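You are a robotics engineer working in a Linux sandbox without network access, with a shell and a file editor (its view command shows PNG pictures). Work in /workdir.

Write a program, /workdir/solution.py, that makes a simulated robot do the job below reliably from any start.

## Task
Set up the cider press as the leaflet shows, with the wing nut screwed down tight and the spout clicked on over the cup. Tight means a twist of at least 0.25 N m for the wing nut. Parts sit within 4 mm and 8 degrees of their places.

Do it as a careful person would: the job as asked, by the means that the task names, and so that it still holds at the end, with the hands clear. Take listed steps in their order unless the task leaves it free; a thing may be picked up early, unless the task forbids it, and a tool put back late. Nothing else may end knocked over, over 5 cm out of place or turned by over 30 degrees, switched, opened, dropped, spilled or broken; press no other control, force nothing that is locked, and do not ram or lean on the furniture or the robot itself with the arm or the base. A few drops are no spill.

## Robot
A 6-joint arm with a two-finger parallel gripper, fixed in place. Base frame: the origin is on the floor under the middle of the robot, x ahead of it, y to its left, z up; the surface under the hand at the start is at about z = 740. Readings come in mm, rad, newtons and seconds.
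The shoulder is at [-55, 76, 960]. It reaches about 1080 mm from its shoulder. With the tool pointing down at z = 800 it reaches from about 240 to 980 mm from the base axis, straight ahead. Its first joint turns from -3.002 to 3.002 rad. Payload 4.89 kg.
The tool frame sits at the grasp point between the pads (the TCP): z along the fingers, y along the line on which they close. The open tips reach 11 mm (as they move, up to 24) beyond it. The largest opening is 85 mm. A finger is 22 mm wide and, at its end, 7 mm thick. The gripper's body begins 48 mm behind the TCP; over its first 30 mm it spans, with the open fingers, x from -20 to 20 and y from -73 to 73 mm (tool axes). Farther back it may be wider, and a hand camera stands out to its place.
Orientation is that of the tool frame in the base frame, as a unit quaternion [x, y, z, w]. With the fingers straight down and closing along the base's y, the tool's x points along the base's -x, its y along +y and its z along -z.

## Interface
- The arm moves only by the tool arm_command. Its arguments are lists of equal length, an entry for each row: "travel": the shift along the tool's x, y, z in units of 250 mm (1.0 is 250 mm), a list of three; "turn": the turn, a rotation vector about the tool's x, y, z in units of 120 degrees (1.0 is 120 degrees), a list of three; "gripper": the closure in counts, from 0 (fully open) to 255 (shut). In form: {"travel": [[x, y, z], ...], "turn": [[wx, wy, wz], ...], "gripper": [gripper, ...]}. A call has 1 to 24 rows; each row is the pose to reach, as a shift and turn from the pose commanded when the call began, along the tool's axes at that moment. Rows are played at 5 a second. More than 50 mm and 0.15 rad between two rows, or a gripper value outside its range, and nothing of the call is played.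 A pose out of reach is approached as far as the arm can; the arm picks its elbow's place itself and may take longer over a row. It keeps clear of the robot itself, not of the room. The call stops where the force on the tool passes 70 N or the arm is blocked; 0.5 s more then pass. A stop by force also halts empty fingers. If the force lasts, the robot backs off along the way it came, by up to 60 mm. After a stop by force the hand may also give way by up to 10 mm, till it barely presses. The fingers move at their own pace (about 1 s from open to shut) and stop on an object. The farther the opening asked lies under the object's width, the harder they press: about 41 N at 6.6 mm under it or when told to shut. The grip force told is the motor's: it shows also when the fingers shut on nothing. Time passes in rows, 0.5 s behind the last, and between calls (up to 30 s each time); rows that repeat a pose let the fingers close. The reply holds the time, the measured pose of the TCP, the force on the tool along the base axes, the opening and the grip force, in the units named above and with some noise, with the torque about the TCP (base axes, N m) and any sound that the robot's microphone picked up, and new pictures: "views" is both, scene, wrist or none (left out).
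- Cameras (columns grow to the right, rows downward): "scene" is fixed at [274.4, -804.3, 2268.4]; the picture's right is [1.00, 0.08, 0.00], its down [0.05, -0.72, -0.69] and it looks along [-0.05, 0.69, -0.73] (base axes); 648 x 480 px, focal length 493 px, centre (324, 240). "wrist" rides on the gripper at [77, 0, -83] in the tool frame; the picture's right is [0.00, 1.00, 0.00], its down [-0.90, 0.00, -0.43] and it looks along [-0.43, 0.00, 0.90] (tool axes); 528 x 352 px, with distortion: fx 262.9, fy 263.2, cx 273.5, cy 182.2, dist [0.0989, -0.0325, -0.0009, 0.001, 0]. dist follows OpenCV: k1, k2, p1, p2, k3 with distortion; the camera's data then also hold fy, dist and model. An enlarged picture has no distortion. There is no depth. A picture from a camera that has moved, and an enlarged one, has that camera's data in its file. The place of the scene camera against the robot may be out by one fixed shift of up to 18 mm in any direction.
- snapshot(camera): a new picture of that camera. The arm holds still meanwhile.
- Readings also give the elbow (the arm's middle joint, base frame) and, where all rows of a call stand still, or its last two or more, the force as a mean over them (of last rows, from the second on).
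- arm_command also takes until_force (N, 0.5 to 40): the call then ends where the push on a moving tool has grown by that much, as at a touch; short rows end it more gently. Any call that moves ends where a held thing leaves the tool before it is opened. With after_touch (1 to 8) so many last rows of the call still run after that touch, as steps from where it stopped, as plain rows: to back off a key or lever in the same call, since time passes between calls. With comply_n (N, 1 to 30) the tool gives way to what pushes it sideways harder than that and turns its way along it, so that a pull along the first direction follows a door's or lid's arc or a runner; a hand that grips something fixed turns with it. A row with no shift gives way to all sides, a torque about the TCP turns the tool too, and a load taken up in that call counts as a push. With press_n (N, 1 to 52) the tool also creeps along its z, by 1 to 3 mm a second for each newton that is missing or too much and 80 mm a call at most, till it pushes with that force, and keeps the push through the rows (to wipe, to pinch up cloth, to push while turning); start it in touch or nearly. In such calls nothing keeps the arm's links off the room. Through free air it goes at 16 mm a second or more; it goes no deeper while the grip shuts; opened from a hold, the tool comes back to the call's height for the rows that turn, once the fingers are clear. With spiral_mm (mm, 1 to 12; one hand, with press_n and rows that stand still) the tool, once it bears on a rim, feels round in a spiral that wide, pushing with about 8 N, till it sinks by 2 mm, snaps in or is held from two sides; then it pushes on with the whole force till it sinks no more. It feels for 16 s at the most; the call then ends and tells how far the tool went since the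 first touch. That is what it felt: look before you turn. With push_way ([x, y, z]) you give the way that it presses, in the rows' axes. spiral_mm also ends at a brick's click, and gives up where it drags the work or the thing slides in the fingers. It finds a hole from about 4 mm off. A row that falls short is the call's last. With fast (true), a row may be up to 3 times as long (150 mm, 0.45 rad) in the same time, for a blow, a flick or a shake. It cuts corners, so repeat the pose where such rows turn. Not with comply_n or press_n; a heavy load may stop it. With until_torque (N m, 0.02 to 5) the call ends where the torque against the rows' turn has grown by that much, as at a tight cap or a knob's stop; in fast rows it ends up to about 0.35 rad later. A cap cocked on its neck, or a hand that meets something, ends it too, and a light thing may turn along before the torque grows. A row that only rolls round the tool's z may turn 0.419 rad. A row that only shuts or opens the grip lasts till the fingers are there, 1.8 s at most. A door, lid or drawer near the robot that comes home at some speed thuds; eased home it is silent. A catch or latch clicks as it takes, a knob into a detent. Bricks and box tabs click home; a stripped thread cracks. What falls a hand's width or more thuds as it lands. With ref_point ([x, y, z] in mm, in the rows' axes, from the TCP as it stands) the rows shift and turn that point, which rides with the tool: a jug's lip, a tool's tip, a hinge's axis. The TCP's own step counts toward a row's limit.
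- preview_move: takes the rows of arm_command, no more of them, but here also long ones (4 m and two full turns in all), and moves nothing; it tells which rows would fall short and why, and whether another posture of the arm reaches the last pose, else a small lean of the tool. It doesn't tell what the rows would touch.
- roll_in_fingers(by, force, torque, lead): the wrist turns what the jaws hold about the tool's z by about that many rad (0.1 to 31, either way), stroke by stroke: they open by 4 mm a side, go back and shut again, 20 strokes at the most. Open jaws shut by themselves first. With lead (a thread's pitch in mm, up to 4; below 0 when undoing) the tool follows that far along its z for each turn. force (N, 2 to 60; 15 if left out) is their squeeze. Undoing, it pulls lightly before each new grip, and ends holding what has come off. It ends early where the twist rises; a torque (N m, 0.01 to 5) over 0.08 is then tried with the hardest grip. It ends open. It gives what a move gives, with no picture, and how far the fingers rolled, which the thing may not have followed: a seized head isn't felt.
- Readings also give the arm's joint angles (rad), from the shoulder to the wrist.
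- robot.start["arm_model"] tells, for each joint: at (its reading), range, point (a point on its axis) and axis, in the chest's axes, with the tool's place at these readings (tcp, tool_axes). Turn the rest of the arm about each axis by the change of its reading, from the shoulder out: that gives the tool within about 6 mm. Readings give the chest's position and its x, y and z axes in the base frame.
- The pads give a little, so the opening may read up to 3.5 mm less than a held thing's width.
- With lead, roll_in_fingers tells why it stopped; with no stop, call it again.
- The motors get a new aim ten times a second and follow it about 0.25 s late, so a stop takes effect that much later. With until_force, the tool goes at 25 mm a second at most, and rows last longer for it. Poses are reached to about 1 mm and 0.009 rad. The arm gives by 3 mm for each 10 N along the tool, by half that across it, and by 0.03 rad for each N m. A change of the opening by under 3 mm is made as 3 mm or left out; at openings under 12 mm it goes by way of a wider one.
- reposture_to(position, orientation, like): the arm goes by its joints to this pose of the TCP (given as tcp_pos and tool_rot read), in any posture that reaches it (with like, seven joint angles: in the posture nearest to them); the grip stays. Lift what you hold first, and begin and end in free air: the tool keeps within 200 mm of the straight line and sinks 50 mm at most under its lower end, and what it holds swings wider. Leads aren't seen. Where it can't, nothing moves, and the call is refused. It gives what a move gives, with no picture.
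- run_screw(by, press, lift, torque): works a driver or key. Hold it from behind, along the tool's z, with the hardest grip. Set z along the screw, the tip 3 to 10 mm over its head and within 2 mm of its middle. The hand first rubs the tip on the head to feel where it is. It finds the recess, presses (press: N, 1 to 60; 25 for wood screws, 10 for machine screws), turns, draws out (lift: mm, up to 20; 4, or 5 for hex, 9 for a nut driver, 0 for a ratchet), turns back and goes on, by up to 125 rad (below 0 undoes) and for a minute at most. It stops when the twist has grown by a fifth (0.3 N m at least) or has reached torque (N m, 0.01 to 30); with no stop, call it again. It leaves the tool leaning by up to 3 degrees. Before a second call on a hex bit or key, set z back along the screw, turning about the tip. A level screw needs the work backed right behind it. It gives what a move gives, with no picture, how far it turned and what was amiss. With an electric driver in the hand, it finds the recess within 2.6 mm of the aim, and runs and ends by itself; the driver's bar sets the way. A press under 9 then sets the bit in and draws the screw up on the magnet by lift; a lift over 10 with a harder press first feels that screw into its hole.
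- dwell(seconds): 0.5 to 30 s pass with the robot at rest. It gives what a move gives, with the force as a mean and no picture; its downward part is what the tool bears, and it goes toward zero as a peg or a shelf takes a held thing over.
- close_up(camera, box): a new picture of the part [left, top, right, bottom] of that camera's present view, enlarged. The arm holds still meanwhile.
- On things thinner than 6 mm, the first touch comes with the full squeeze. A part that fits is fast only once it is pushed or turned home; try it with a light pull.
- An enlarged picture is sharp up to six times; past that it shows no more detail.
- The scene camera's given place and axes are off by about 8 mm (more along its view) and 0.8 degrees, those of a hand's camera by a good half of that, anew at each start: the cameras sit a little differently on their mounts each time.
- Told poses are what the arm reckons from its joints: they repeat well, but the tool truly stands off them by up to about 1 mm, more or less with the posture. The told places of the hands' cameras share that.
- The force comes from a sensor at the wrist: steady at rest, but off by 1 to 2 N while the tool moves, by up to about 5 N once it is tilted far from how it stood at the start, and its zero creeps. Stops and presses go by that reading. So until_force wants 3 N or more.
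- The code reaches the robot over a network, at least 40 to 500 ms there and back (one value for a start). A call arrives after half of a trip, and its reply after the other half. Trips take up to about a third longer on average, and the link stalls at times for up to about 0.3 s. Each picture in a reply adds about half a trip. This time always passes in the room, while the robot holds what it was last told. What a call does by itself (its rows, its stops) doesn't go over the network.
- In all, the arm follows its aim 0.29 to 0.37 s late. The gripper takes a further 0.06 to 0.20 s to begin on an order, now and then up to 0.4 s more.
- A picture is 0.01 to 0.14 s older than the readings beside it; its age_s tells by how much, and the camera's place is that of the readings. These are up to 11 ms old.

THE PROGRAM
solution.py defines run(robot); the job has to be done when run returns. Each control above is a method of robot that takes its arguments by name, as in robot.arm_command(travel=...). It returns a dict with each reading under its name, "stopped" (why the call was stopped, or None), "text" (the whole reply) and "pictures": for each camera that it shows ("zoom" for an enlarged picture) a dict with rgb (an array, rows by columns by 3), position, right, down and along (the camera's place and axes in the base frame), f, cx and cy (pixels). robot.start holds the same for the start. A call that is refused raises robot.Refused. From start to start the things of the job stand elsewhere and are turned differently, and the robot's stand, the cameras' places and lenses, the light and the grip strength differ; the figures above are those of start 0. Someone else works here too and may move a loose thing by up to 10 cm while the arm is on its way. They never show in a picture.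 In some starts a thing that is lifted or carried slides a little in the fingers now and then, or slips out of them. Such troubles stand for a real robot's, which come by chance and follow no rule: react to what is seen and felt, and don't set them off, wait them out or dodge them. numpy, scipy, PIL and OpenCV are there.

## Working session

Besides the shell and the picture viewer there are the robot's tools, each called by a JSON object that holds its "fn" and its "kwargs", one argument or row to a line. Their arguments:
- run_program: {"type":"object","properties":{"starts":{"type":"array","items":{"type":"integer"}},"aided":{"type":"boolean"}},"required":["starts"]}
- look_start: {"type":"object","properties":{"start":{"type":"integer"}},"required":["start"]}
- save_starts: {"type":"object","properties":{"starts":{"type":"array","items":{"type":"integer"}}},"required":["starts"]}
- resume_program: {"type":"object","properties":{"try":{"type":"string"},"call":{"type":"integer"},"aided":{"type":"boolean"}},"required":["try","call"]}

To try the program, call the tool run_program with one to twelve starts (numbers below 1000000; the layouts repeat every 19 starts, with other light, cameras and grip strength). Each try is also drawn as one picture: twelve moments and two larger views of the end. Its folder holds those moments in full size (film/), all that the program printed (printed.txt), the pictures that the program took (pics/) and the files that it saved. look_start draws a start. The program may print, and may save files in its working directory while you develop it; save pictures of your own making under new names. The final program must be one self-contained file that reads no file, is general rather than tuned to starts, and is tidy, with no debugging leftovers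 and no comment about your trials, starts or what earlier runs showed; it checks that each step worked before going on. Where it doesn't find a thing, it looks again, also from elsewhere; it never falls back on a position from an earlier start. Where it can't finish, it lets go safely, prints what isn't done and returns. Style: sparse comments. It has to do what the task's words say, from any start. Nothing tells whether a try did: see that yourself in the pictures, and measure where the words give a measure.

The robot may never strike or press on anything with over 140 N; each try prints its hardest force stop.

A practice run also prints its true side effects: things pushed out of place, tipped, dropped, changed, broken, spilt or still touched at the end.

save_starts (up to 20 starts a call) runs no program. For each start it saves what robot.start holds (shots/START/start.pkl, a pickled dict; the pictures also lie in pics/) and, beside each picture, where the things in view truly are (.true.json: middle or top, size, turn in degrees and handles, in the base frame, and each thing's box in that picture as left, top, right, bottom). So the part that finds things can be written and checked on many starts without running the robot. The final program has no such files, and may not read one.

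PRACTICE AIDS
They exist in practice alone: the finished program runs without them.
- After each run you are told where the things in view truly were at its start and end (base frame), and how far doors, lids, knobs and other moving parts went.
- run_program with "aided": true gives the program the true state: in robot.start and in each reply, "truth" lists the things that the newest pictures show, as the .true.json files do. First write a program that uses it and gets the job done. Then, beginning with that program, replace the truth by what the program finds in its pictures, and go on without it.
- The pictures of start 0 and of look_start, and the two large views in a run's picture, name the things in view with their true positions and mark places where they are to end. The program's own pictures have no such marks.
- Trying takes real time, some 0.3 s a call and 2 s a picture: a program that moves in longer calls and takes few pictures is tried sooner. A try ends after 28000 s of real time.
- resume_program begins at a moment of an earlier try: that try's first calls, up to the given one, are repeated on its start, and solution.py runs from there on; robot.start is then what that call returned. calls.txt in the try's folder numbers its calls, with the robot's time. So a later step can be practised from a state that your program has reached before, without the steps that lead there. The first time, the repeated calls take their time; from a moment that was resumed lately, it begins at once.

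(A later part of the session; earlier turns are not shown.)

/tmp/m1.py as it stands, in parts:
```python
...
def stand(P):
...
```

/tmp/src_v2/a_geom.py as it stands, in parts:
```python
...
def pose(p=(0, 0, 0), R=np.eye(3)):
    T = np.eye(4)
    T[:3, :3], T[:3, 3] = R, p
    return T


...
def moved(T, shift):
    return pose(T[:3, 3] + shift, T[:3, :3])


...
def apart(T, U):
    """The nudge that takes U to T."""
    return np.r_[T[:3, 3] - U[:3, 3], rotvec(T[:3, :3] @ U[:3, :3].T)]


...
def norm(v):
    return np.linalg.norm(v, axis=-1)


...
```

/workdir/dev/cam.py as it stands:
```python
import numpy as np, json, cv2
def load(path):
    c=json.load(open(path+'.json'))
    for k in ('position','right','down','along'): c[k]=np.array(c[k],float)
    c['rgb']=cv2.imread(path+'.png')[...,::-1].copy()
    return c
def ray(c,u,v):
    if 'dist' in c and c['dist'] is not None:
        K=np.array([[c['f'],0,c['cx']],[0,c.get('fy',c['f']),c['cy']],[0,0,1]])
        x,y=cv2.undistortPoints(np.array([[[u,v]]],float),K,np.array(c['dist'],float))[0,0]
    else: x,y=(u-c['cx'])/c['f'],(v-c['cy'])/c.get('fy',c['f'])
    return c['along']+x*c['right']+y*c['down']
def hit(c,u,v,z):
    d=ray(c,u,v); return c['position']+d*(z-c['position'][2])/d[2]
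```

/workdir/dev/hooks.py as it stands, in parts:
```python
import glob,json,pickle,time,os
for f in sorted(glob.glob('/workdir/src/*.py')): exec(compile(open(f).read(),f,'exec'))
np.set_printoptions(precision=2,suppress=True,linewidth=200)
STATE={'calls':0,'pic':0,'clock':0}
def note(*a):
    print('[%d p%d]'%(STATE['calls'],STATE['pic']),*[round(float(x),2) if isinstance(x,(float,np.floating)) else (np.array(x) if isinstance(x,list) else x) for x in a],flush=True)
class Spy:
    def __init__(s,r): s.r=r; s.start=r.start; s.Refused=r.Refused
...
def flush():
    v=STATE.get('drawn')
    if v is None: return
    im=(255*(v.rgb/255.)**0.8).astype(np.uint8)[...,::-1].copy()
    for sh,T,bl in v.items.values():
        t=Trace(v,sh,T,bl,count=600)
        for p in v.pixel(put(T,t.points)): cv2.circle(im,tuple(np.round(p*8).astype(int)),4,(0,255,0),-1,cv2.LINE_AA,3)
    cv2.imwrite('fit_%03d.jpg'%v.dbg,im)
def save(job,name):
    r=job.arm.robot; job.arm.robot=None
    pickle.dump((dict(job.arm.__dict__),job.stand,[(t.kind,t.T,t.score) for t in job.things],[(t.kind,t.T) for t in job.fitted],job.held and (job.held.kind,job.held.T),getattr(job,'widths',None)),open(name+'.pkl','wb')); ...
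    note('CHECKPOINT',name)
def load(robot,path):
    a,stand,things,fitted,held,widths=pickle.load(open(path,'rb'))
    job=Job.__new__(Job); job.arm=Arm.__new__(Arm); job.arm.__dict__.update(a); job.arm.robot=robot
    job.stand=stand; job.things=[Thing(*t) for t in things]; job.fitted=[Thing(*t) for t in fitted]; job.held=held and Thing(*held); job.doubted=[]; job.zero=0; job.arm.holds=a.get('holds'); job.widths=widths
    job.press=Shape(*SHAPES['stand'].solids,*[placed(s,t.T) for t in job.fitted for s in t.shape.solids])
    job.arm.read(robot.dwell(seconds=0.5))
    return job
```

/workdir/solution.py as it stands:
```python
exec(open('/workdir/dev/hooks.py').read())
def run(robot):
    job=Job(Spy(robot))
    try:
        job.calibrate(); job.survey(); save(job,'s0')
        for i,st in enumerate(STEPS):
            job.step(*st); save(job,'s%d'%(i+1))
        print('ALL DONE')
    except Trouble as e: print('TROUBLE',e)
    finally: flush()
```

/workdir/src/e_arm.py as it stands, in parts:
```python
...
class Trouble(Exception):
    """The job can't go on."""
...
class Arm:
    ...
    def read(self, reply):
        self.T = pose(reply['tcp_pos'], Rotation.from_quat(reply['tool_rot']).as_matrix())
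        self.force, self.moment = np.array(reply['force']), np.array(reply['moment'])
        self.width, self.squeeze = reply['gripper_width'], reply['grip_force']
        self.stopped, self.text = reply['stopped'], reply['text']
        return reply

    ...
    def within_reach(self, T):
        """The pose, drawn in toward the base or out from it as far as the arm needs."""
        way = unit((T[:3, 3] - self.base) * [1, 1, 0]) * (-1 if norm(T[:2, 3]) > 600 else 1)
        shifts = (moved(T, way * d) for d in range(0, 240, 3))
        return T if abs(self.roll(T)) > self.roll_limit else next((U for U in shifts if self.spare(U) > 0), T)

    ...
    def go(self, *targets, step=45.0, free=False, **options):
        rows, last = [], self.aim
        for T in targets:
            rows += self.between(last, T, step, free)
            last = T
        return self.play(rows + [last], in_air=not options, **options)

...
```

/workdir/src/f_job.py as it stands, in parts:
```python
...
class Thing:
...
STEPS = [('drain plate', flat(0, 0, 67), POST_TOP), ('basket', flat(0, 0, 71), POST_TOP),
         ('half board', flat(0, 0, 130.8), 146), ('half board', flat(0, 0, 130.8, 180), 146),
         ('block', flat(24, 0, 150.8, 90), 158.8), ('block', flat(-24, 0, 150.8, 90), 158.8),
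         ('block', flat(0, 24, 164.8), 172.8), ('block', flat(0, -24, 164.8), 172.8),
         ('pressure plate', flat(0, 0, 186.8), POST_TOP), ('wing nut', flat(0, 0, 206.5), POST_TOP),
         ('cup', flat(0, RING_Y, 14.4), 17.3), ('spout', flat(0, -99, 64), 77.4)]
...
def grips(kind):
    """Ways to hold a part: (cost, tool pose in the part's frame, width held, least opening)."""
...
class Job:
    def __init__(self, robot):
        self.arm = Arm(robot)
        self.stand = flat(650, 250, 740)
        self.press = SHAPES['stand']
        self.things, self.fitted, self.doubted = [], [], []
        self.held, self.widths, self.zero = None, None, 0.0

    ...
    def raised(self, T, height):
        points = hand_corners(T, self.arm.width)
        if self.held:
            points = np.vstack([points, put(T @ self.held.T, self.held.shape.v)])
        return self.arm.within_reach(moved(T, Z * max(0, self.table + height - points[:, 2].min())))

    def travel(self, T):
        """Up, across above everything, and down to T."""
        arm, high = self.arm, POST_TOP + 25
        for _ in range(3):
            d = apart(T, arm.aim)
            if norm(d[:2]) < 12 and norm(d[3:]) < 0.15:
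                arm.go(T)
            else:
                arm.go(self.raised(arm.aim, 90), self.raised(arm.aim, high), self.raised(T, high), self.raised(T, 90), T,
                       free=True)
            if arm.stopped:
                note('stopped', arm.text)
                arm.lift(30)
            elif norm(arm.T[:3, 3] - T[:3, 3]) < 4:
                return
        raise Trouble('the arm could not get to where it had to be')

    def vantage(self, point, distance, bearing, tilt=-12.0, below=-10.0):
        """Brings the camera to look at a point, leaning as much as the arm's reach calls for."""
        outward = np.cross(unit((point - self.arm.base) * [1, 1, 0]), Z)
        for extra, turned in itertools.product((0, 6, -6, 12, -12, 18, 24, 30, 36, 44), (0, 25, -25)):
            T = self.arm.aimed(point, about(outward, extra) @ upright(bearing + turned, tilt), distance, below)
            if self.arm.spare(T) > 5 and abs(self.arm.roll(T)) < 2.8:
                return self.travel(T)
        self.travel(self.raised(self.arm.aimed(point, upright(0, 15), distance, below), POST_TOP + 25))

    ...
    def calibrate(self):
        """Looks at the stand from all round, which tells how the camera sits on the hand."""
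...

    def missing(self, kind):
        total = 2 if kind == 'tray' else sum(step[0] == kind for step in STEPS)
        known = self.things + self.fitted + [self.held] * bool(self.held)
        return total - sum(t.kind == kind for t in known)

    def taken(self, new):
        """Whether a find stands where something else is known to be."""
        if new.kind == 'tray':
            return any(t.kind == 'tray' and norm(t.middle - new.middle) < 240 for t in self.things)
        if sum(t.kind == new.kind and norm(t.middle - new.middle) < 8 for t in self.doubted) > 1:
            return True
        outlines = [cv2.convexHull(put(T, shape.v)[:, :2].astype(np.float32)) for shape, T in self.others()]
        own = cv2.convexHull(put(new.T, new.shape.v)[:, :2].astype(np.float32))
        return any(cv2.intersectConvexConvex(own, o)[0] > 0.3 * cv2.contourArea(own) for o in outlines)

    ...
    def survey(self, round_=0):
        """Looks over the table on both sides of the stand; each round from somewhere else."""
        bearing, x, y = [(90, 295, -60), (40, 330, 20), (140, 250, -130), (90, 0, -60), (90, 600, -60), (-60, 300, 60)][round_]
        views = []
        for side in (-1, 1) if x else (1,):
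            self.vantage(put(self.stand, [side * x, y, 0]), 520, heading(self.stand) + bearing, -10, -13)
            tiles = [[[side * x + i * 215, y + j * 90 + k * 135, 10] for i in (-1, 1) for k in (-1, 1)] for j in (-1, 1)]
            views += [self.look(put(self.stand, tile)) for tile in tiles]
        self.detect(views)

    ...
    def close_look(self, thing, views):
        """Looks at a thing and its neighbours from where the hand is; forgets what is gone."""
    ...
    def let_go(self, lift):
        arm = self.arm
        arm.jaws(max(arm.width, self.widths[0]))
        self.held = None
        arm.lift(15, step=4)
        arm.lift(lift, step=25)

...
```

```bash
cd /workdir; sed -n 330,600p src/f_job.py; cat dev/common.py dev/sheet.py
```

```text
                    self.things.remove(t)
        if self.refit(thing, views[-1:]) and (len(views) == 1 or self.refit(thing, views, 1.0)):
            return True
        self.things.remove(thing)
        self.doubted.append(thing)
        self.look_round(thing.middle)
        return False

    def reach_down(self, T, up):
        """Brings the open fingers down round a part. Returns whether they got there."""
        arm = self.arm
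        if arm.go(moved(T, 8 * up), step=8, until_force=6) and arm.go(T, step=2, until_force=5):
            return True
        note('touch on the way down', arm.T[:3, 3] - T[:3, 3], arm.force)
        near = arm.T[2, 3] - T[2, 3] < 3
        arm.go(moved(arm.aim, (1 if near else 45) * up), step=15)
        return near

    def take(self, kind, seat, entry):
        arm, rounds = self.arm, iter(range(6))
        for _ in range(16):
            arm.jaws(85)
            things = [t for t in self.things if t.kind == kind]
            if not things:
                round_ = next(rounds, None)
                if round_ is None:
                    break
                self.survey(round_)
                continue
            choice = self.plan(things, seat, entry)
            if not choice:
                raise Trouble(f'the {kind} is out of reach')
            thing, G, width, opening = choice
            views = []
            self.travel(arm.within_reach(moved(thing.T @ G, 120 * Z)))
            if not self.close_look(thing, views):
                continue
            thing, G, width, opening = self.plan([thing], seat, entry) or choice
            up = way_up(thing.T @ G)
            self.travel(moved(thing.T @ G, 45 * up))
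            if not self.close_look(thing, views):
                continue
            T = thing.T @ G
            arm.jaws(opening)
            arm.go(moved(T, 45 * up))
            if not self.reach_down(T, up):
                continue
            got = arm.grasp(width)
            note('gripped', arm.width, arm.squeeze, arm.force, arm.T[:3, 3] - T[:3, 3])
            if got:
                self.things.remove(thing)
                self.held, self.widths = Thing(kind, inv(G)), (grips(kind)[0][3], width)
                arm.lift(40, step=10)
                note('lifted', arm.width, arm.squeeze, arm.force, arm.moment)
                return
            arm.jaws(opening)
            arm.go(moved(T, 45 * up), step=15)
        raise Trouble(f'the {kind} could not be found and taken')

    # ------------------------------------------------------------ seating

    def check_held(self):
        """Measures how the part sits in the fingers."""
        held, T = self.held, self.arm.T
        view = self.look(put(T @ held.T, held.shape.v), 10)
        view.blockers = view.blockers[:1]
        pads = T @ pose(Z * (tip_reach(self.arm.width) - 6))
        fits = [fit(held.shape, T @ held.T, [view], doubt, pads, count=600)
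                for doubt in ((1.2, 0.8, 1.2, 2, 2, 2), (4, 0.8, 4, 1.5, 9, 1.5), (3, 1, 3, 6, 6, 6))]
        U, score = max(zip(fits, (0.03, 0.01, 0)), key=lambda f: f[0][1] + f[1])[0]
        D = inv(T) @ U
        note('held', D[:3, 3] - held.T[:3, 3], np.degrees(rotvec(D[:3, :3] @ held.T[:3, :3].T)), [f[1] for f in fits])
        if score > SURE - 0.05:
            held.T = D
        return score > SURE - 0.05

    def line_up(self, seat, entry):
        """Brings the held part over its seat. Returns the tool's pose that puts it there."""
        arm, held = self.arm, self.held
        hover = (entry - seat[2, 3] + 14) * Z
        for _ in range(3):
            self.travel(moved(self.stand @ seat @ inv(held.T), hover))
            for _ in range(4):
                self.check_held()
                S = self.check_stand(self.look(put(self.stand, self.press.v), 10))
                if S is None:
                    break
                T = S @ seat @ inv(held.T)
                off = apart(moved(S @ seat, hover), arm.T @ held.T)
                note('off', off[:3], np.degrees(off[3:]))
                arm.go(moved(T, hover))
                if norm(off[:2]) < 1.5 and norm(off[3:]) < 0.04:
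                    return T
            self.measure_stand()
        raise Trouble(f'the {held.kind} could not be lined up with the press')

    def lower(self, T, depth, enough=2.5):
        """Lowers the hand by touch, giving way where the part rubs; depth is how far above T the part first
        meets something. Returns whether it came within enough of T."""
        arm, free = self.arm, self.arm.force
        legs = [(depth + 3, 5, 5), (max(depth - 8, 3), 1.5, 5), (4, 5, 7), (-3, 1, 5)]
        for _ in range(4):
            for height, step, force in legs:
                if arm.aim[2, 3] - T[2, 3] > height + 0.5:
                    done = arm.go(moved(T, height * Z), step=step, until_force=force)
                    note('lower', height, arm.T[:3, 3] - T[:3, 3], arm.force - free, bool(arm.stopped))
                    if not done or arm.force[2] - free[2] > 3:
                        break
            if arm.T[2, 3] - T[2, 3] < enough:
                return True
            arm.nudge(-Z * max(0, 6 - arm.force[2] + free[2]) / 3)
            aside = (arm.force - free) * [1, 1, 0]
            note('aside', arm.T[:3, 3] - T[:3, 3], arm.force - free)
            if norm(aside) < 1.5:
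                break
            T = moved(T, 0.8 * unit(aside))
            arm.go(moved(T, (arm.T[2, 3] - T[2, 3] + 1.5) * Z), step=3)
        return arm.T[2, 3] - T[2, 3] < enough

    def set_down(self, seat, entry, enough=2.5):
        """Lowers the held part onto its seat, feeling round it if need be. Returns the tool's pose for that seat."""
        arm = self.arm
        for k in range(10):
            aside = about(Z, 100 * k) @ X * (1.3 + 0.1 * k) * (k > 1)
            T = moved(self.line_up(seat, entry), aside)
            self.zero = arm.moment[2]
            if self.lower(T, entry - seat[2, 3], enough):
                return T
            arm.go(moved(arm.aim, (T[2, 3] + entry - seat[2, 3] + 14 - arm.aim[2, 3]) * Z), step=8)
        raise Trouble(f'the {self.held.kind} would not go into its place')

    def let_go(self, lift):
        arm = self.arm
        arm.jaws(max(arm.width, self.widths[0]))
        self.held = None
        arm.lift(15, step=4)
        arm.lift(lift, step=25)

    def in_place(self, kind, seat):
        """Whether the part is seen in its seat."""
        shape = SHAPES[kind]
        self.arm.jaws(85)
        for bearing in (None, 90, 20, 160):
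            if bearing is not None:
                self.vantage(put(self.stand @ seat, shape.middle), 280, heading(self.stand) + bearing, 0, -12)
            view = self.look(put(self.stand @ seat, shape.v), 30)
            whole = Shape(*self.press.solids, *[placed(solid, seat) for solid in shape.solids])
            S, around = fit(whole, self.stand, [view], (1, 1, 0.8, 0.15, 0.15, 0.5), count=1400)
            T, score = fit(shape, S @ seat, [view], (1.5, 1.5, 1.5, 2, 2, 2 * bool(PERIOD[kind])), blockers=[(self.press, S)])
            d = apart(T, S @ seat)
            note('seated', kind, d[:3], np.degrees(d[3:]), score, around)
            if score > SURE and norm(d[:3]) < 3 and norm(d[3:]) < np.radians(4.5):
                self.fitted.append(Thing(kind, seat))
                self.press = whole
                return True
        return False

    # ------------------------------------------------------------ the nut and the spout

    def stroke(self, axis, gap, twist):
        """Turns the gripped nut by up to half a turn; gap is its height over the plate. Returns the twist reached."""
        arm, start, done = self.arm, self.arm.aim, 0.0
        push = 1.2 * (gap > 9)

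        def turned(angle):
            return axis @ flat(0, 0, -PITCH * angle / 360 - push * min(1, angle / 20), -angle) @ inv(axis) @ start

        most = 0
        while most < 180 and arm.spare(turned(most + 4)) > 0 and arm.roll(turned(most + 4)) > arm.roll(turned(most)):
            most += 4
        snug = twist >= SNUG
        while done < most - 1 and twist < TWIST:
            running = not snug and gap - PITCH * (done + 90) / 360 > 1.2
            span = min(most - done, 90 if running else 4 if snug else 16)
            rows = [turned(a) for a in np.linspace(done, done + span, int(span / 7) + 2)[1:]]
            arm.play(rows + rows[-1:], **({'until_torque': 0.25} if running else {}))
            done = 90 + wrap(heading(start) - heading(arm.aim) - 90)
            twist = SNUG if arm.stopped else arm.moment[2] - self.zero
            snug = twist >= SNUG or (snug and done < 12)
            note('twist', done, twist, arm.T[:3, 3] - arm.aim[:3, 3], arm.force, arm.moment, arm.width, bool(arm.stopped))
        return twist

    def screw(self, T):
        """Screws the nut down from the post's end, taking a new grip for each half turn."""
        arm, shape, seated, twist = self.arm, self.held.shape, (T @ self.held.T)[2, 3], 0.0
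        N, (_, G, width, _) = arm.aim @ self.held.T, grips('wing nut')[0]
        for _ in range(26):
            spins = range(0, 180, 15)
            try:
                if arm.holds:
                    twist, spins = self.stroke(flat(*N[:3, 3]), N[2, 3] - seated, twist), [0]
            except Slip:
                note('nut slipped')
            N, clear = arm.T @ self.held.T, 30 * Z * (len(spins) > 1)
            arm.jaws(85)
            self.held, self.zero = None, arm.moment[2]
            arm.go(moved(arm.aim, clear))
            view = self.look(put(N, shape.v), 10)
            N, score = max((fit(shape, N @ flat(0, 0, 0, a), [view], (1, 1, 1, 0.5, 0.5, 4), count=600) for a in spins),
                           key=lambda f: f[1])
            note('nut', N[:3, 3] - [*self.stand[:2, 3], seated], lean(N), score)
            if score < SURE or (twist >= TWIST and N[2, 3] - seated > 3):
                break
            if twist >= TWIST:
                return heading(inv(self.stand) @ N)
            N = min(alike('wing nut', flat(*N[:3, 3], heading(N))), key=lambda U: abs(arm.roll(U @ G) + 1.35))
            arm.go(moved(N @ G, clear), N @ G)
            self.zero = (self.zero + arm.moment[2]) / 2
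            self.held = Thing('wing nut', inv(G))
            arm.grasp(width)
            note('regrip', arm.width, arm.force, arm.T[:3, 3] - arm.aim[:3, 3])
        raise Trouble('the wing nut could not be screwed down tight')

    def click_on(self, seat, entry):
        """Sets the spout on its ledge, slides it back against the pan and pushes till it snaps in."""
        arm = self.arm
        for _ in range(4):
            self.set_down(moved(seat, -3.5 * Y), entry)
            back = self.stand[:3, 1]
            arm.nudge(0.3 * Z)
            free = arm.force
            for _ in range(8):
                arm.nudge(back)
                note('back', arm.force - free)
                if (free - arm.force) @ back > 2.5:
                    arm.nudge(-1.2 * back)
                    break
            rest, fast = arm.aim, False
            while not fast and arm.force[2] - free[2] < 30 and rest[2, 3] - arm.aim[2, 3] < 16:
                arm.nudge(-Z)
                fast = 'snap' in arm.text or 'click' in arm.text
                note('push', arm.T[:3, 3] - rest[:3, 3], arm.force - free, fast)
            arm.go(moved(arm.aim, Z * (arm.force[2] - free[2]) / 2.6), step=3)
            if fast or not arm.go(moved(arm.aim, 12 * Z), step=1, until_force=4):
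                return
        raise Trouble('the spout would not click on')

    # ------------------------------------------------------------ the steps

    def place(self, seat, entry):
        kind = self.held.kind
        if kind == 'wing nut':
            return flat(*seat[:3, 3], self.screw(self.set_down(seat, entry, enough=entry - seat[2, 3] - 3.5)))
        (self.click_on if kind == 'spout' else self.set_down)(seat, entry)
        return seat

    def step(self, kind, seat, entry):
        for _ in range(8):
            try:
                self.take(kind, seat, entry)
                seat = self.seating(kind, seat, entry, inv(self.held.T), self.widths)[1]
                seat = self.place(seat, entry)
                last = self.stand @ seat
            except Slip:
                last = self.arm.T @ self.held.T
                note('SLIP', kind, put(inv(self.stand) @ last, self.held.shape.middle), self.arm.stopped)
            at_seat = norm((last - self.stand @ seat)[:2, 3]) < 30
            self.let_go(max(50, POST_TOP - seat[2, 3]) if at_seat else 20)
            if at_seat and self.in_place(kind, seat):
                return
            save(self, 'slip%d' % STATE['calls'])
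            self.arm.jaws(85)
            self.look_round(np.r_[last[:2, 3], self.table])
        raise Trouble(f'the {kind} is not in its place')
import sys,os,json,glob,time; sys.path.insert(0,'/workdir/dev')
import cam
for f in sorted(glob.glob('/workdir/src/[a-e]*.py')): exec(open(f).read())
np.set_printoptions(precision=2,suppress=True,linewidth=170)
def draw(view,items,gamma=0.7,k=1,color=(0,255,0)):
    im=(255*(view.rgb/255.)**gamma).astype(np.uint8)[...,::-1]
    im=cv2.resize(im,None,fx=k,fy=k,interpolation=cv2.INTER_CUBIC)
    for sh,T in items:
        t=Trace(view,sh,T,count=300)
        for p in view.pixel(put(T,t.points)): cv2.circle(im,tuple(np.round(((p+.5)*k-.5)*8).astype(int)),4,color,-1,cv2.LINE_AA,3)
    return im
def tile(l,out,cols=3):
    l=list(l)
    while len(l)%cols:l.append(l[0]*0)
    cv2.imwrite(out,np.vstack([np.hstack(l[i:i+cols]) for i in range(0,len(l),cols)]))
def pics(run): return [View(cam.load(f[:-4])) for f in sorted(glob.glob(f'/workdir/runs/{run}/pics/*zoom.png'))]
NAMES={'cider press stand':'stand','drain plate':'drain plate','apple pulp basket':'basket','half board':'half board','press block':'block','pressure plate':'pressure plate','cider cup':'cup','wing nut':'wing nut','juice spout':'spout','painted tray':'tray'}
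def truth(run): return [dict(t,kind=NAMES[t['name']]) for t in json.load(open(f'/workdir/runs/{run}/truth.json')) if t['name'] in NAMES]
import sys,cv2,numpy as np,os
def sheet(files,out,cols=3,scale=1.0,gamma=1.0):
    l=[]
    for x in files:
        im=cv2.imread(x); im=cv2.resize(im,(int(528*scale),int(352*scale)),interpolation=cv2.INTER_CUBIC if scale>1 else cv2.INTER_AREA)
        im=(255*(im/255.)**gamma).astype(np.uint8)
        cv2.putText(im,os.path.basename(x)[:-4][:30],(3,14),0,0.5,(0,255,255),1); l.append(im)
    while len(l)%cols:l.append(l[0]*0)
    cv2.imwrite(out,np.vstack([np.hstack(l[i:i+cols]) for i in range(0,len(l),cols)]))
if __name__=='__main__':
    sheet(sys.argv[5:],sys.argv[1],int(sys.argv[2]),float(sys.argv[3]),float(sys.argv[4]))
```

View /workdir/start0/pics/000_scene.png

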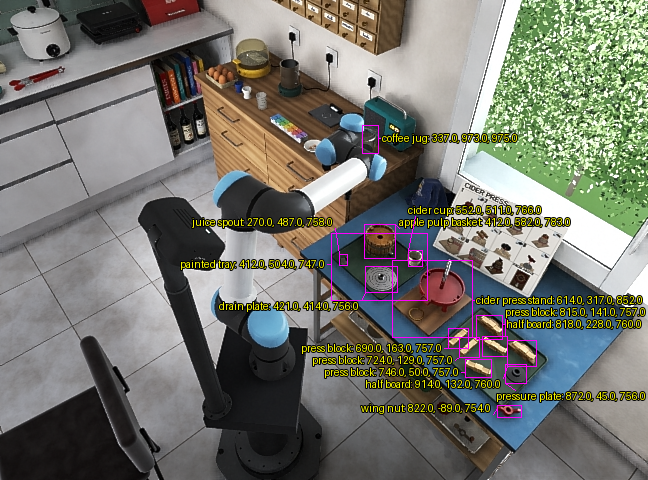

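```bash
cd /workdir; ls shots | tr '\n' ' '; ls shots/0 shots/0/pics; python3 - <<'E'
import json,glob,numpy as np
np.set_printoptions(precision=0,suppress=True,linewidth=200)
for s in sorted(map(int,[p.split('/')[-1] for p in glob.glob('shots/*')])):
    f=glob.glob(f'shots/{s}/pics/*scene*.true.json')
    d=json.load(open(f[0])); d=d if isinstance(d,list) else d.get('things',d)
    if s==0: print(d[0]); print(sorted(set(t['name'] for t in d)))
    c,sn=np.cos(np.radians(-45)),np.sin(np.radians(-45))
    R=np.array([[c,sn],[-sn,c]])
    key=lambda t: np.array(t.get('middle',t.get('top')))[:2]
    st=[t for t in d if 'stand' in t['name']][0]
    tr=[R@key(t) for t in d if 'tray' in t['name']]
    parts=np.array([R@key(t) for t in d if any(k in t['name'] for k in('plate','basket','board','block','nut','cup','spout'))])
    print(s,'stand',R@key(st),st.get('turn'),'trays',*tr,[t.get('turn') for t in d if 'tray' in t['name']],'parts',parts.min(0),parts.max(0),len(parts))
E
```

```text
0 1 10 11 12 13 14 15 16 17 18 2 3 4 5 6 7 8 9 shots/0:
pics
start.pkl

shots/0/pics:
000_scene.json
000_scene.png
000_scene.true.json
000_wrist.json
000_wrist.png
000_wrist.true.json
{'name': 'cider press stand', 'centre': [614.0, 317.0, 852.0], 'size': [180.0, 248.0, 224.0], 'yaw': -45.0, 'tilt': 0, 'foot_top_z': [740.0, 963.0], 'box': [392, 260, 472, 337]}
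['apple pulp basket', 'cider cup', 'cider press stand', 'coffee jug', 'drain plate', 'half board', 'juice spout', 'painted tray', 'press block', 'pressure plate', 'wing nut']Traceback (most recent call last):
  File "<stdin>", line 11, in <module>
  File "<stdin>", line 9, in <lambda>
IndexError: too many indices for array: array is 0-dimensional, but 1 were indexed
```

```bash
cd /workdir; ls runs/018_start3 | grep -v fit_ | head -30; grep -n "SLIP" runs/01[78]_*/printed.txt; ls runs/018_start3/film; nproc; free -g
```

```text
calls.txt
film
film.png
log.txt
pics
printed.txt
s0.pkl
s1.pkl
s2.pkl
s3.pkl
slip117.pkl
solution.py
runs/017_start2/printed.txt:47:[57 p17] SLIP basket [-330.08   11.63   84.07] clock: 144.1
runs/017_start3/printed.txt:165:[229 p54] SLIP pressure plate [374.44 -43.93  51.96] clock: 374.6
runs/018_start2/printed.txt:177:[245 p61] SLIP pressure plate [375.71 -45.15  56.47] stopped in row 6: the held thing left the tool; the commanded pose is now the measured one
runs/018_start3/printed.txt:86:[114 p31] SLIP half board [334.57  37.44 230.57] stopped in row 4: the held thing left the tool; the commanded pose is now the measured one
00_0s.png
01_23s.png
02_52s.png
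03_72s.png
04_89s.png
05_108s.png
06_120s.png
07_142s.png
08_169s.png
09_203s.png
10_240s.png
11_270s.png
2
               total        used        free      shared  buff/cache   available
Mem:               3           0           3           0           0           3
Swap:              0           0           0
```

```bash
cd /workdir; python3 - <<'E'
import json,glob,numpy as np
np.set_printoptions(precision=0,suppress=True,linewidth=200)
for s in sorted(map(int,[p.split('/')[-1] for p in glob.glob('shots/*')])):
    f=glob.glob(f'shots/{s}/pics/*scene*.true.json')
    d=json.load(open(f[0])); d=d if isinstance(d,list) else d.get('things',d)
    c,sn=np.cos(np.radians(-45)),np.sin(np.radians(-45))
    R=np.array([[c,sn],[-sn,c]])
    key=lambda t: np.array(t['centre'])[:2]
    st=[t for t in d if 'stand' in t['name']][0]
    tr=[R@key(t) for t in d if 'tray' in t['name']]
    parts=np.array([R@key(t) for t in d if 'stand' not in t['name'] and any(k in t['name'] for k in('plate','basket','board','block','nut','cup','spout'))])
    print(s,'stand',R@key(st),st.get('yaw'),'trays',*tr,[t.get('yaw') for t in d if 'tray' in t['name']],'parts',parts.min(0),parts.max(0),len(parts),[ (t['name'],R@key(t)) for t in d if 'jug' in t['name']])
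E
```

```text
0 stand [210. 658.] -45.0 trays [-65. 648.] [-45.0] parts [-153.  518.] [644. 752.] 12 [('coffee jug', array([-450.,  926.]))]
1 stand [260. 658.] -45.0 trays [] parts [-84. 489.] [635. 740.] 12 []
2 stand [210. 708.] -45.0 trays [] parts [-129.  537.] [658. 790.] 12 []
3 stand [360. 708.] -45.0 trays [ 85. 699.] [-45.0] parts [-27. 546.] [735. 790.] 12 []
4 stand [210. 658.] -45.0 trays [-80. 631.] [485. 648.] [-41.0, -45.0] parts [-138.  480.] [585. 740.] 11 []
5 stand [360. 607.] -45.0 trays [ 83. 571.] [635. 598.] [-45.0, -45.0] parts [ 23. 470.] [808. 690.] 12 []
6 stand [310. 558.] -45.0 trays [585. 548.] [ 35. 548.] [-45.0, -45.0] parts [-21. 395.] [756. 654.] 11 []
7 stand [210. 607.] -45.0 trays [485. 598.] [-65. 598.] [-45.0, -45.0] parts [-120.  444.] [651. 689.] 12 []
8 stand [260. 558.] -45.0 trays [535. 548.] [-45.0] parts [-70. 397.] [653. 640.] 11 []
9 stand [160. 658.] -45.0 trays [435. 648.] [-45.0] parts [-170.  534.] [602. 740.] 12 []
10 stand [161. 708.] -45.0 trays [435. 698.] [-45.0] parts [-170.  538.] [590. 790.] 12 []
11 stand [260. 658.] -45.0 trays [-15. 648.] [-45.0] parts [-129.  500.] [639. 740.] 12 []
12 stand [160. 709.] -45.0 trays [] parts [-262.  528.] [571. 832.] 12 []
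13 stand [160. 758.] -45.0 trays [-115.  747.] [-45.0] parts [-182.  587.] [535. 839.] 12 []
14 stand [260. 658.] -45.0 trays [] parts [-75. 564.] [706. 748.] 12 []
15 stand [160. 709.] -45.0 trays [435. 698.] [-45.0] parts [-232.  553.] [602. 790.] 12 []
16 stand [209. 608.] -45.0 trays [485. 598.] [-45.0] parts [-127.  511.] [663. 689.] 12 []
17 stand [310. 608.] -45.0 trays [ 35. 598.] [-45.0] parts [-47. 441.] [691. 689.] 12 []
18 stand [310. 608.] -45.0 trays [585. 598.] [-45.0] parts [-46. 510.] [682. 689.] 12 []
```

```bash
cd /workdir; python3 - <<'E'
import re
p='src/f_job.py'; s=open(p).read()
old=s[s.index("    def travel(self, T):"):s.index("    def vantage(")]
new='''    def travel(self, T):
        """Up, across above everything, and down to T by touch. Returns whether the way down was free."""
        arm, high = self.arm, POST_TOP + 25
        d, over = apart(T, arm.aim), self.raised(T, high)
        if norm(d[:2]) > 12 or norm(d[3:]) > 0.15:
            arm.go(self.raised(arm.aim, 90), self.raised(arm.aim, high), over, free=True)
            if norm(apart(over, arm.T)[:3]) > 5:
                raise Trouble('the arm could not get to where it had to be')
        if norm(apart(T, arm.aim)[:3]) < 1 or arm.go(self.raised(T, 90), T, step=20, free=True, until_force=10):
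            return True
        note('stopped', arm.text)
        arm.go(self.raised(arm.aim, 90), self.raised(arm.aim, high), free=True)
        return False

'''
s=s.replace(old,new)
s=s.replace('''        if sum(t.kind == new.kind and norm(t.middle - new.middle) < 8 for t in self.doubted) > 1:
            return True
''','''        if sum(t.kind == new.kind and norm(t.middle - new.middle) < 8 for t in self.doubted) > 1:
            return True
        if norm(self.on_table(new.middle) - new.middle) > 1:
            return True
''')
s=s.replace('''    def missing(self, kind):''','''    def on_table(self, point):
        """The nearest point over the part of the table that the job takes up."""
        trays = [t.middle for t in self.things if t.kind == 'tray']
        middle = np.mean(trays, 0) if len(trays) == 2 else put(self.stand, [0, -44, 0])
        frame = pose(middle, self.stand[:3, :3])
        return put(frame, np.clip(put(inv(frame), point), (-470, -220, -1e3), (600, 230, 1e3)))

    def missing(self, kind):''')
s=s.replace("(90, 0, -60), (90, 600, -60), (-60, 300, 60)]","(90, 0, -60), (90, 420, -60), (-60, 300, 60)]")
s=s.replace('''            self.travel(arm.within_reach(moved(thing.T @ G, 120 * Z)))
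            if not self.close_look(thing, views):
                continue
''','''            self.travel(arm.within_reach(moved(thing.T @ G, 120 * Z)))
            if not self.close_look(thing, views):
                continue
''')
s=s.replace('''            self.travel(moved(thing.T @ G, 45 * up))
            if not self.close_look(thing, views):
''','''            if not self.travel(moved(thing.T @ G, 45 * up)) or not self.close_look(thing, views):
''')
s=s.replace('''            self.travel(moved(self.stand @ seat @ inv(held.T), hover))
            for _ in range(4):
''','''            for _ in range(4 * self.travel(moved(self.stand @ seat @ inv(held.T), hover))):
''')
s=s.replace('''                self.held, self.widths = Thing(kind, inv(G)), (grips(kind)[0][3], width)
''','''                self.held, self.widths, self.source = Thing(kind, inv(G)), (grips(kind)[0][3], width), T
''')
s=s.replace("self.held, self.widths, self.zero = None, None, 0.0","self.held, self.widths, self.source, self.zero = None, None, None, 0.0")
s+='''
    def withdraw(self):
        """Puts back what is still in the hand, unless it is fast, and leaves the hand clear."""
        arm = self.arm
        try:
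            if arm.holds and arm.go(moved(arm.aim, 15 * Z), step=2, until_force=6):
                self.travel(moved(self.source, 20 * Z))
                arm.go(moved(arm.aim, -250 * Z), step=4, until_force=5)
        except Slip:
            pass
        if self.held:
            self.let_go(20)
        arm.go(self.raised(arm.aim, 90), self.raised(arm.aim, POST_TOP + 80), free=True)


def run(robot):
    job = Job(robot)
    try:
        job.calibrate()
        job.survey()
        for step in STEPS:
            job.step(*step)
            save(job, 's%d' % len(job.fitted))
        print('The cider press is set up.')
    except (Trouble, robot.Refused) as trouble:
        print(f'Stopped: {trouble}. Not done:', ', '.join(kind for kind, *_ in STEPS[len(job.fitted):]))
    try:
        job.withdraw()
    except (Trouble, robot.Refused) as trouble:
        print(f'The hand is not clear: {trouble}')
'''
open(p,'w').write(s)
p='src/e_arm.py'; s=open(p).read()
s=s.replace("in_air=not options, **options)","in_air=free or not options, **options)")
open(p,'w').write(s)
p='dev/hooks.py'; s=open(p).read()
s=s.replace("""    print('[%d p%d]'%(STATE['calls'],STATE['pic']),*[round(float(x),2) if isinstance(x,(float,np.floating)) else (np.array(x) if isinstance(x,list) else x) for x in a],flush=True)
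""","""    l=['[%d p%d]'%(STATE['calls'],STATE['pic']),*[round(float(x),2) if isinstance(x,(float,np.floating)) else (np.array(x) if isinstance(x,list) else x) for x in a]]
    with open('notes.txt','a') as o: print(*l,file=o)
    if a[0].isupper() and a[0]!='CHECKPOINT': print(*[str(x)[:60] for x in l],flush=True)
""")
s=s.replace("job.held and (job.held.kind,job.held.T),getattr(job,'widths',None))","job.held and (job.held.kind,job.held.T),getattr(job,'widths',None))")
s=s.replace("job.doubted=[];","job.doubted=[]; job.source=None;")
open(p,'w').write(s)
E
cat > dev/driver.py <<'E'
exec(open('/workdir/dev/hooks.py').read())
_run=run
def run(robot):
    try: _run(Spy(robot))
    finally: flush()
E
cat > dev/build.py <<'E'
import glob,re,sys,ast
s=''.join(open(f).read() for f in sorted(glob.glob('/workdir/src/*.py')))
lines=s.split('\n'); drop=set()
for n in ast.walk(ast.parse(s)):
    if isinstance(n,ast.Expr) and isinstance(n.value,ast.Call) and getattr(n.value.func,'id','') in('note','save'):
        drop|=set(range(n.lineno-1,n.end_lineno))
s='\n'.join(l for i,l in enumerate(lines) if i not in drop)
s=re.sub(r'\n{4,}','\n\n\n',s)
ast.parse(s)
open(sys.argv[1] if len(sys.argv)>1 else '/workdir/solution.py','w').write(s)
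E
grep -n "nut slipped" -B2 -A2 src/f_job.py; sed -i "s/                note('nut slipped')/                note('NUT SLIPPED')\n                spins = range(0, 180, 15)/" src/f_job.py; python3 dev/build.py /tmp/final.py; wc /tmp/final.py; cp dev/driver.py solution.py
```

```text
524-                    twist, spins = self.stroke(flat(*N[:3, 3]), N[2, 3] - seated, twist), [0]
525-            except Slip:
526:                note('nut slipped')
527-            N, clear = arm.T @ self.held.T, 30 * Z * (len(spins) > 1)
528-            arm.jaws(85)
 1383  8410 65074 /tmp/final.py
```

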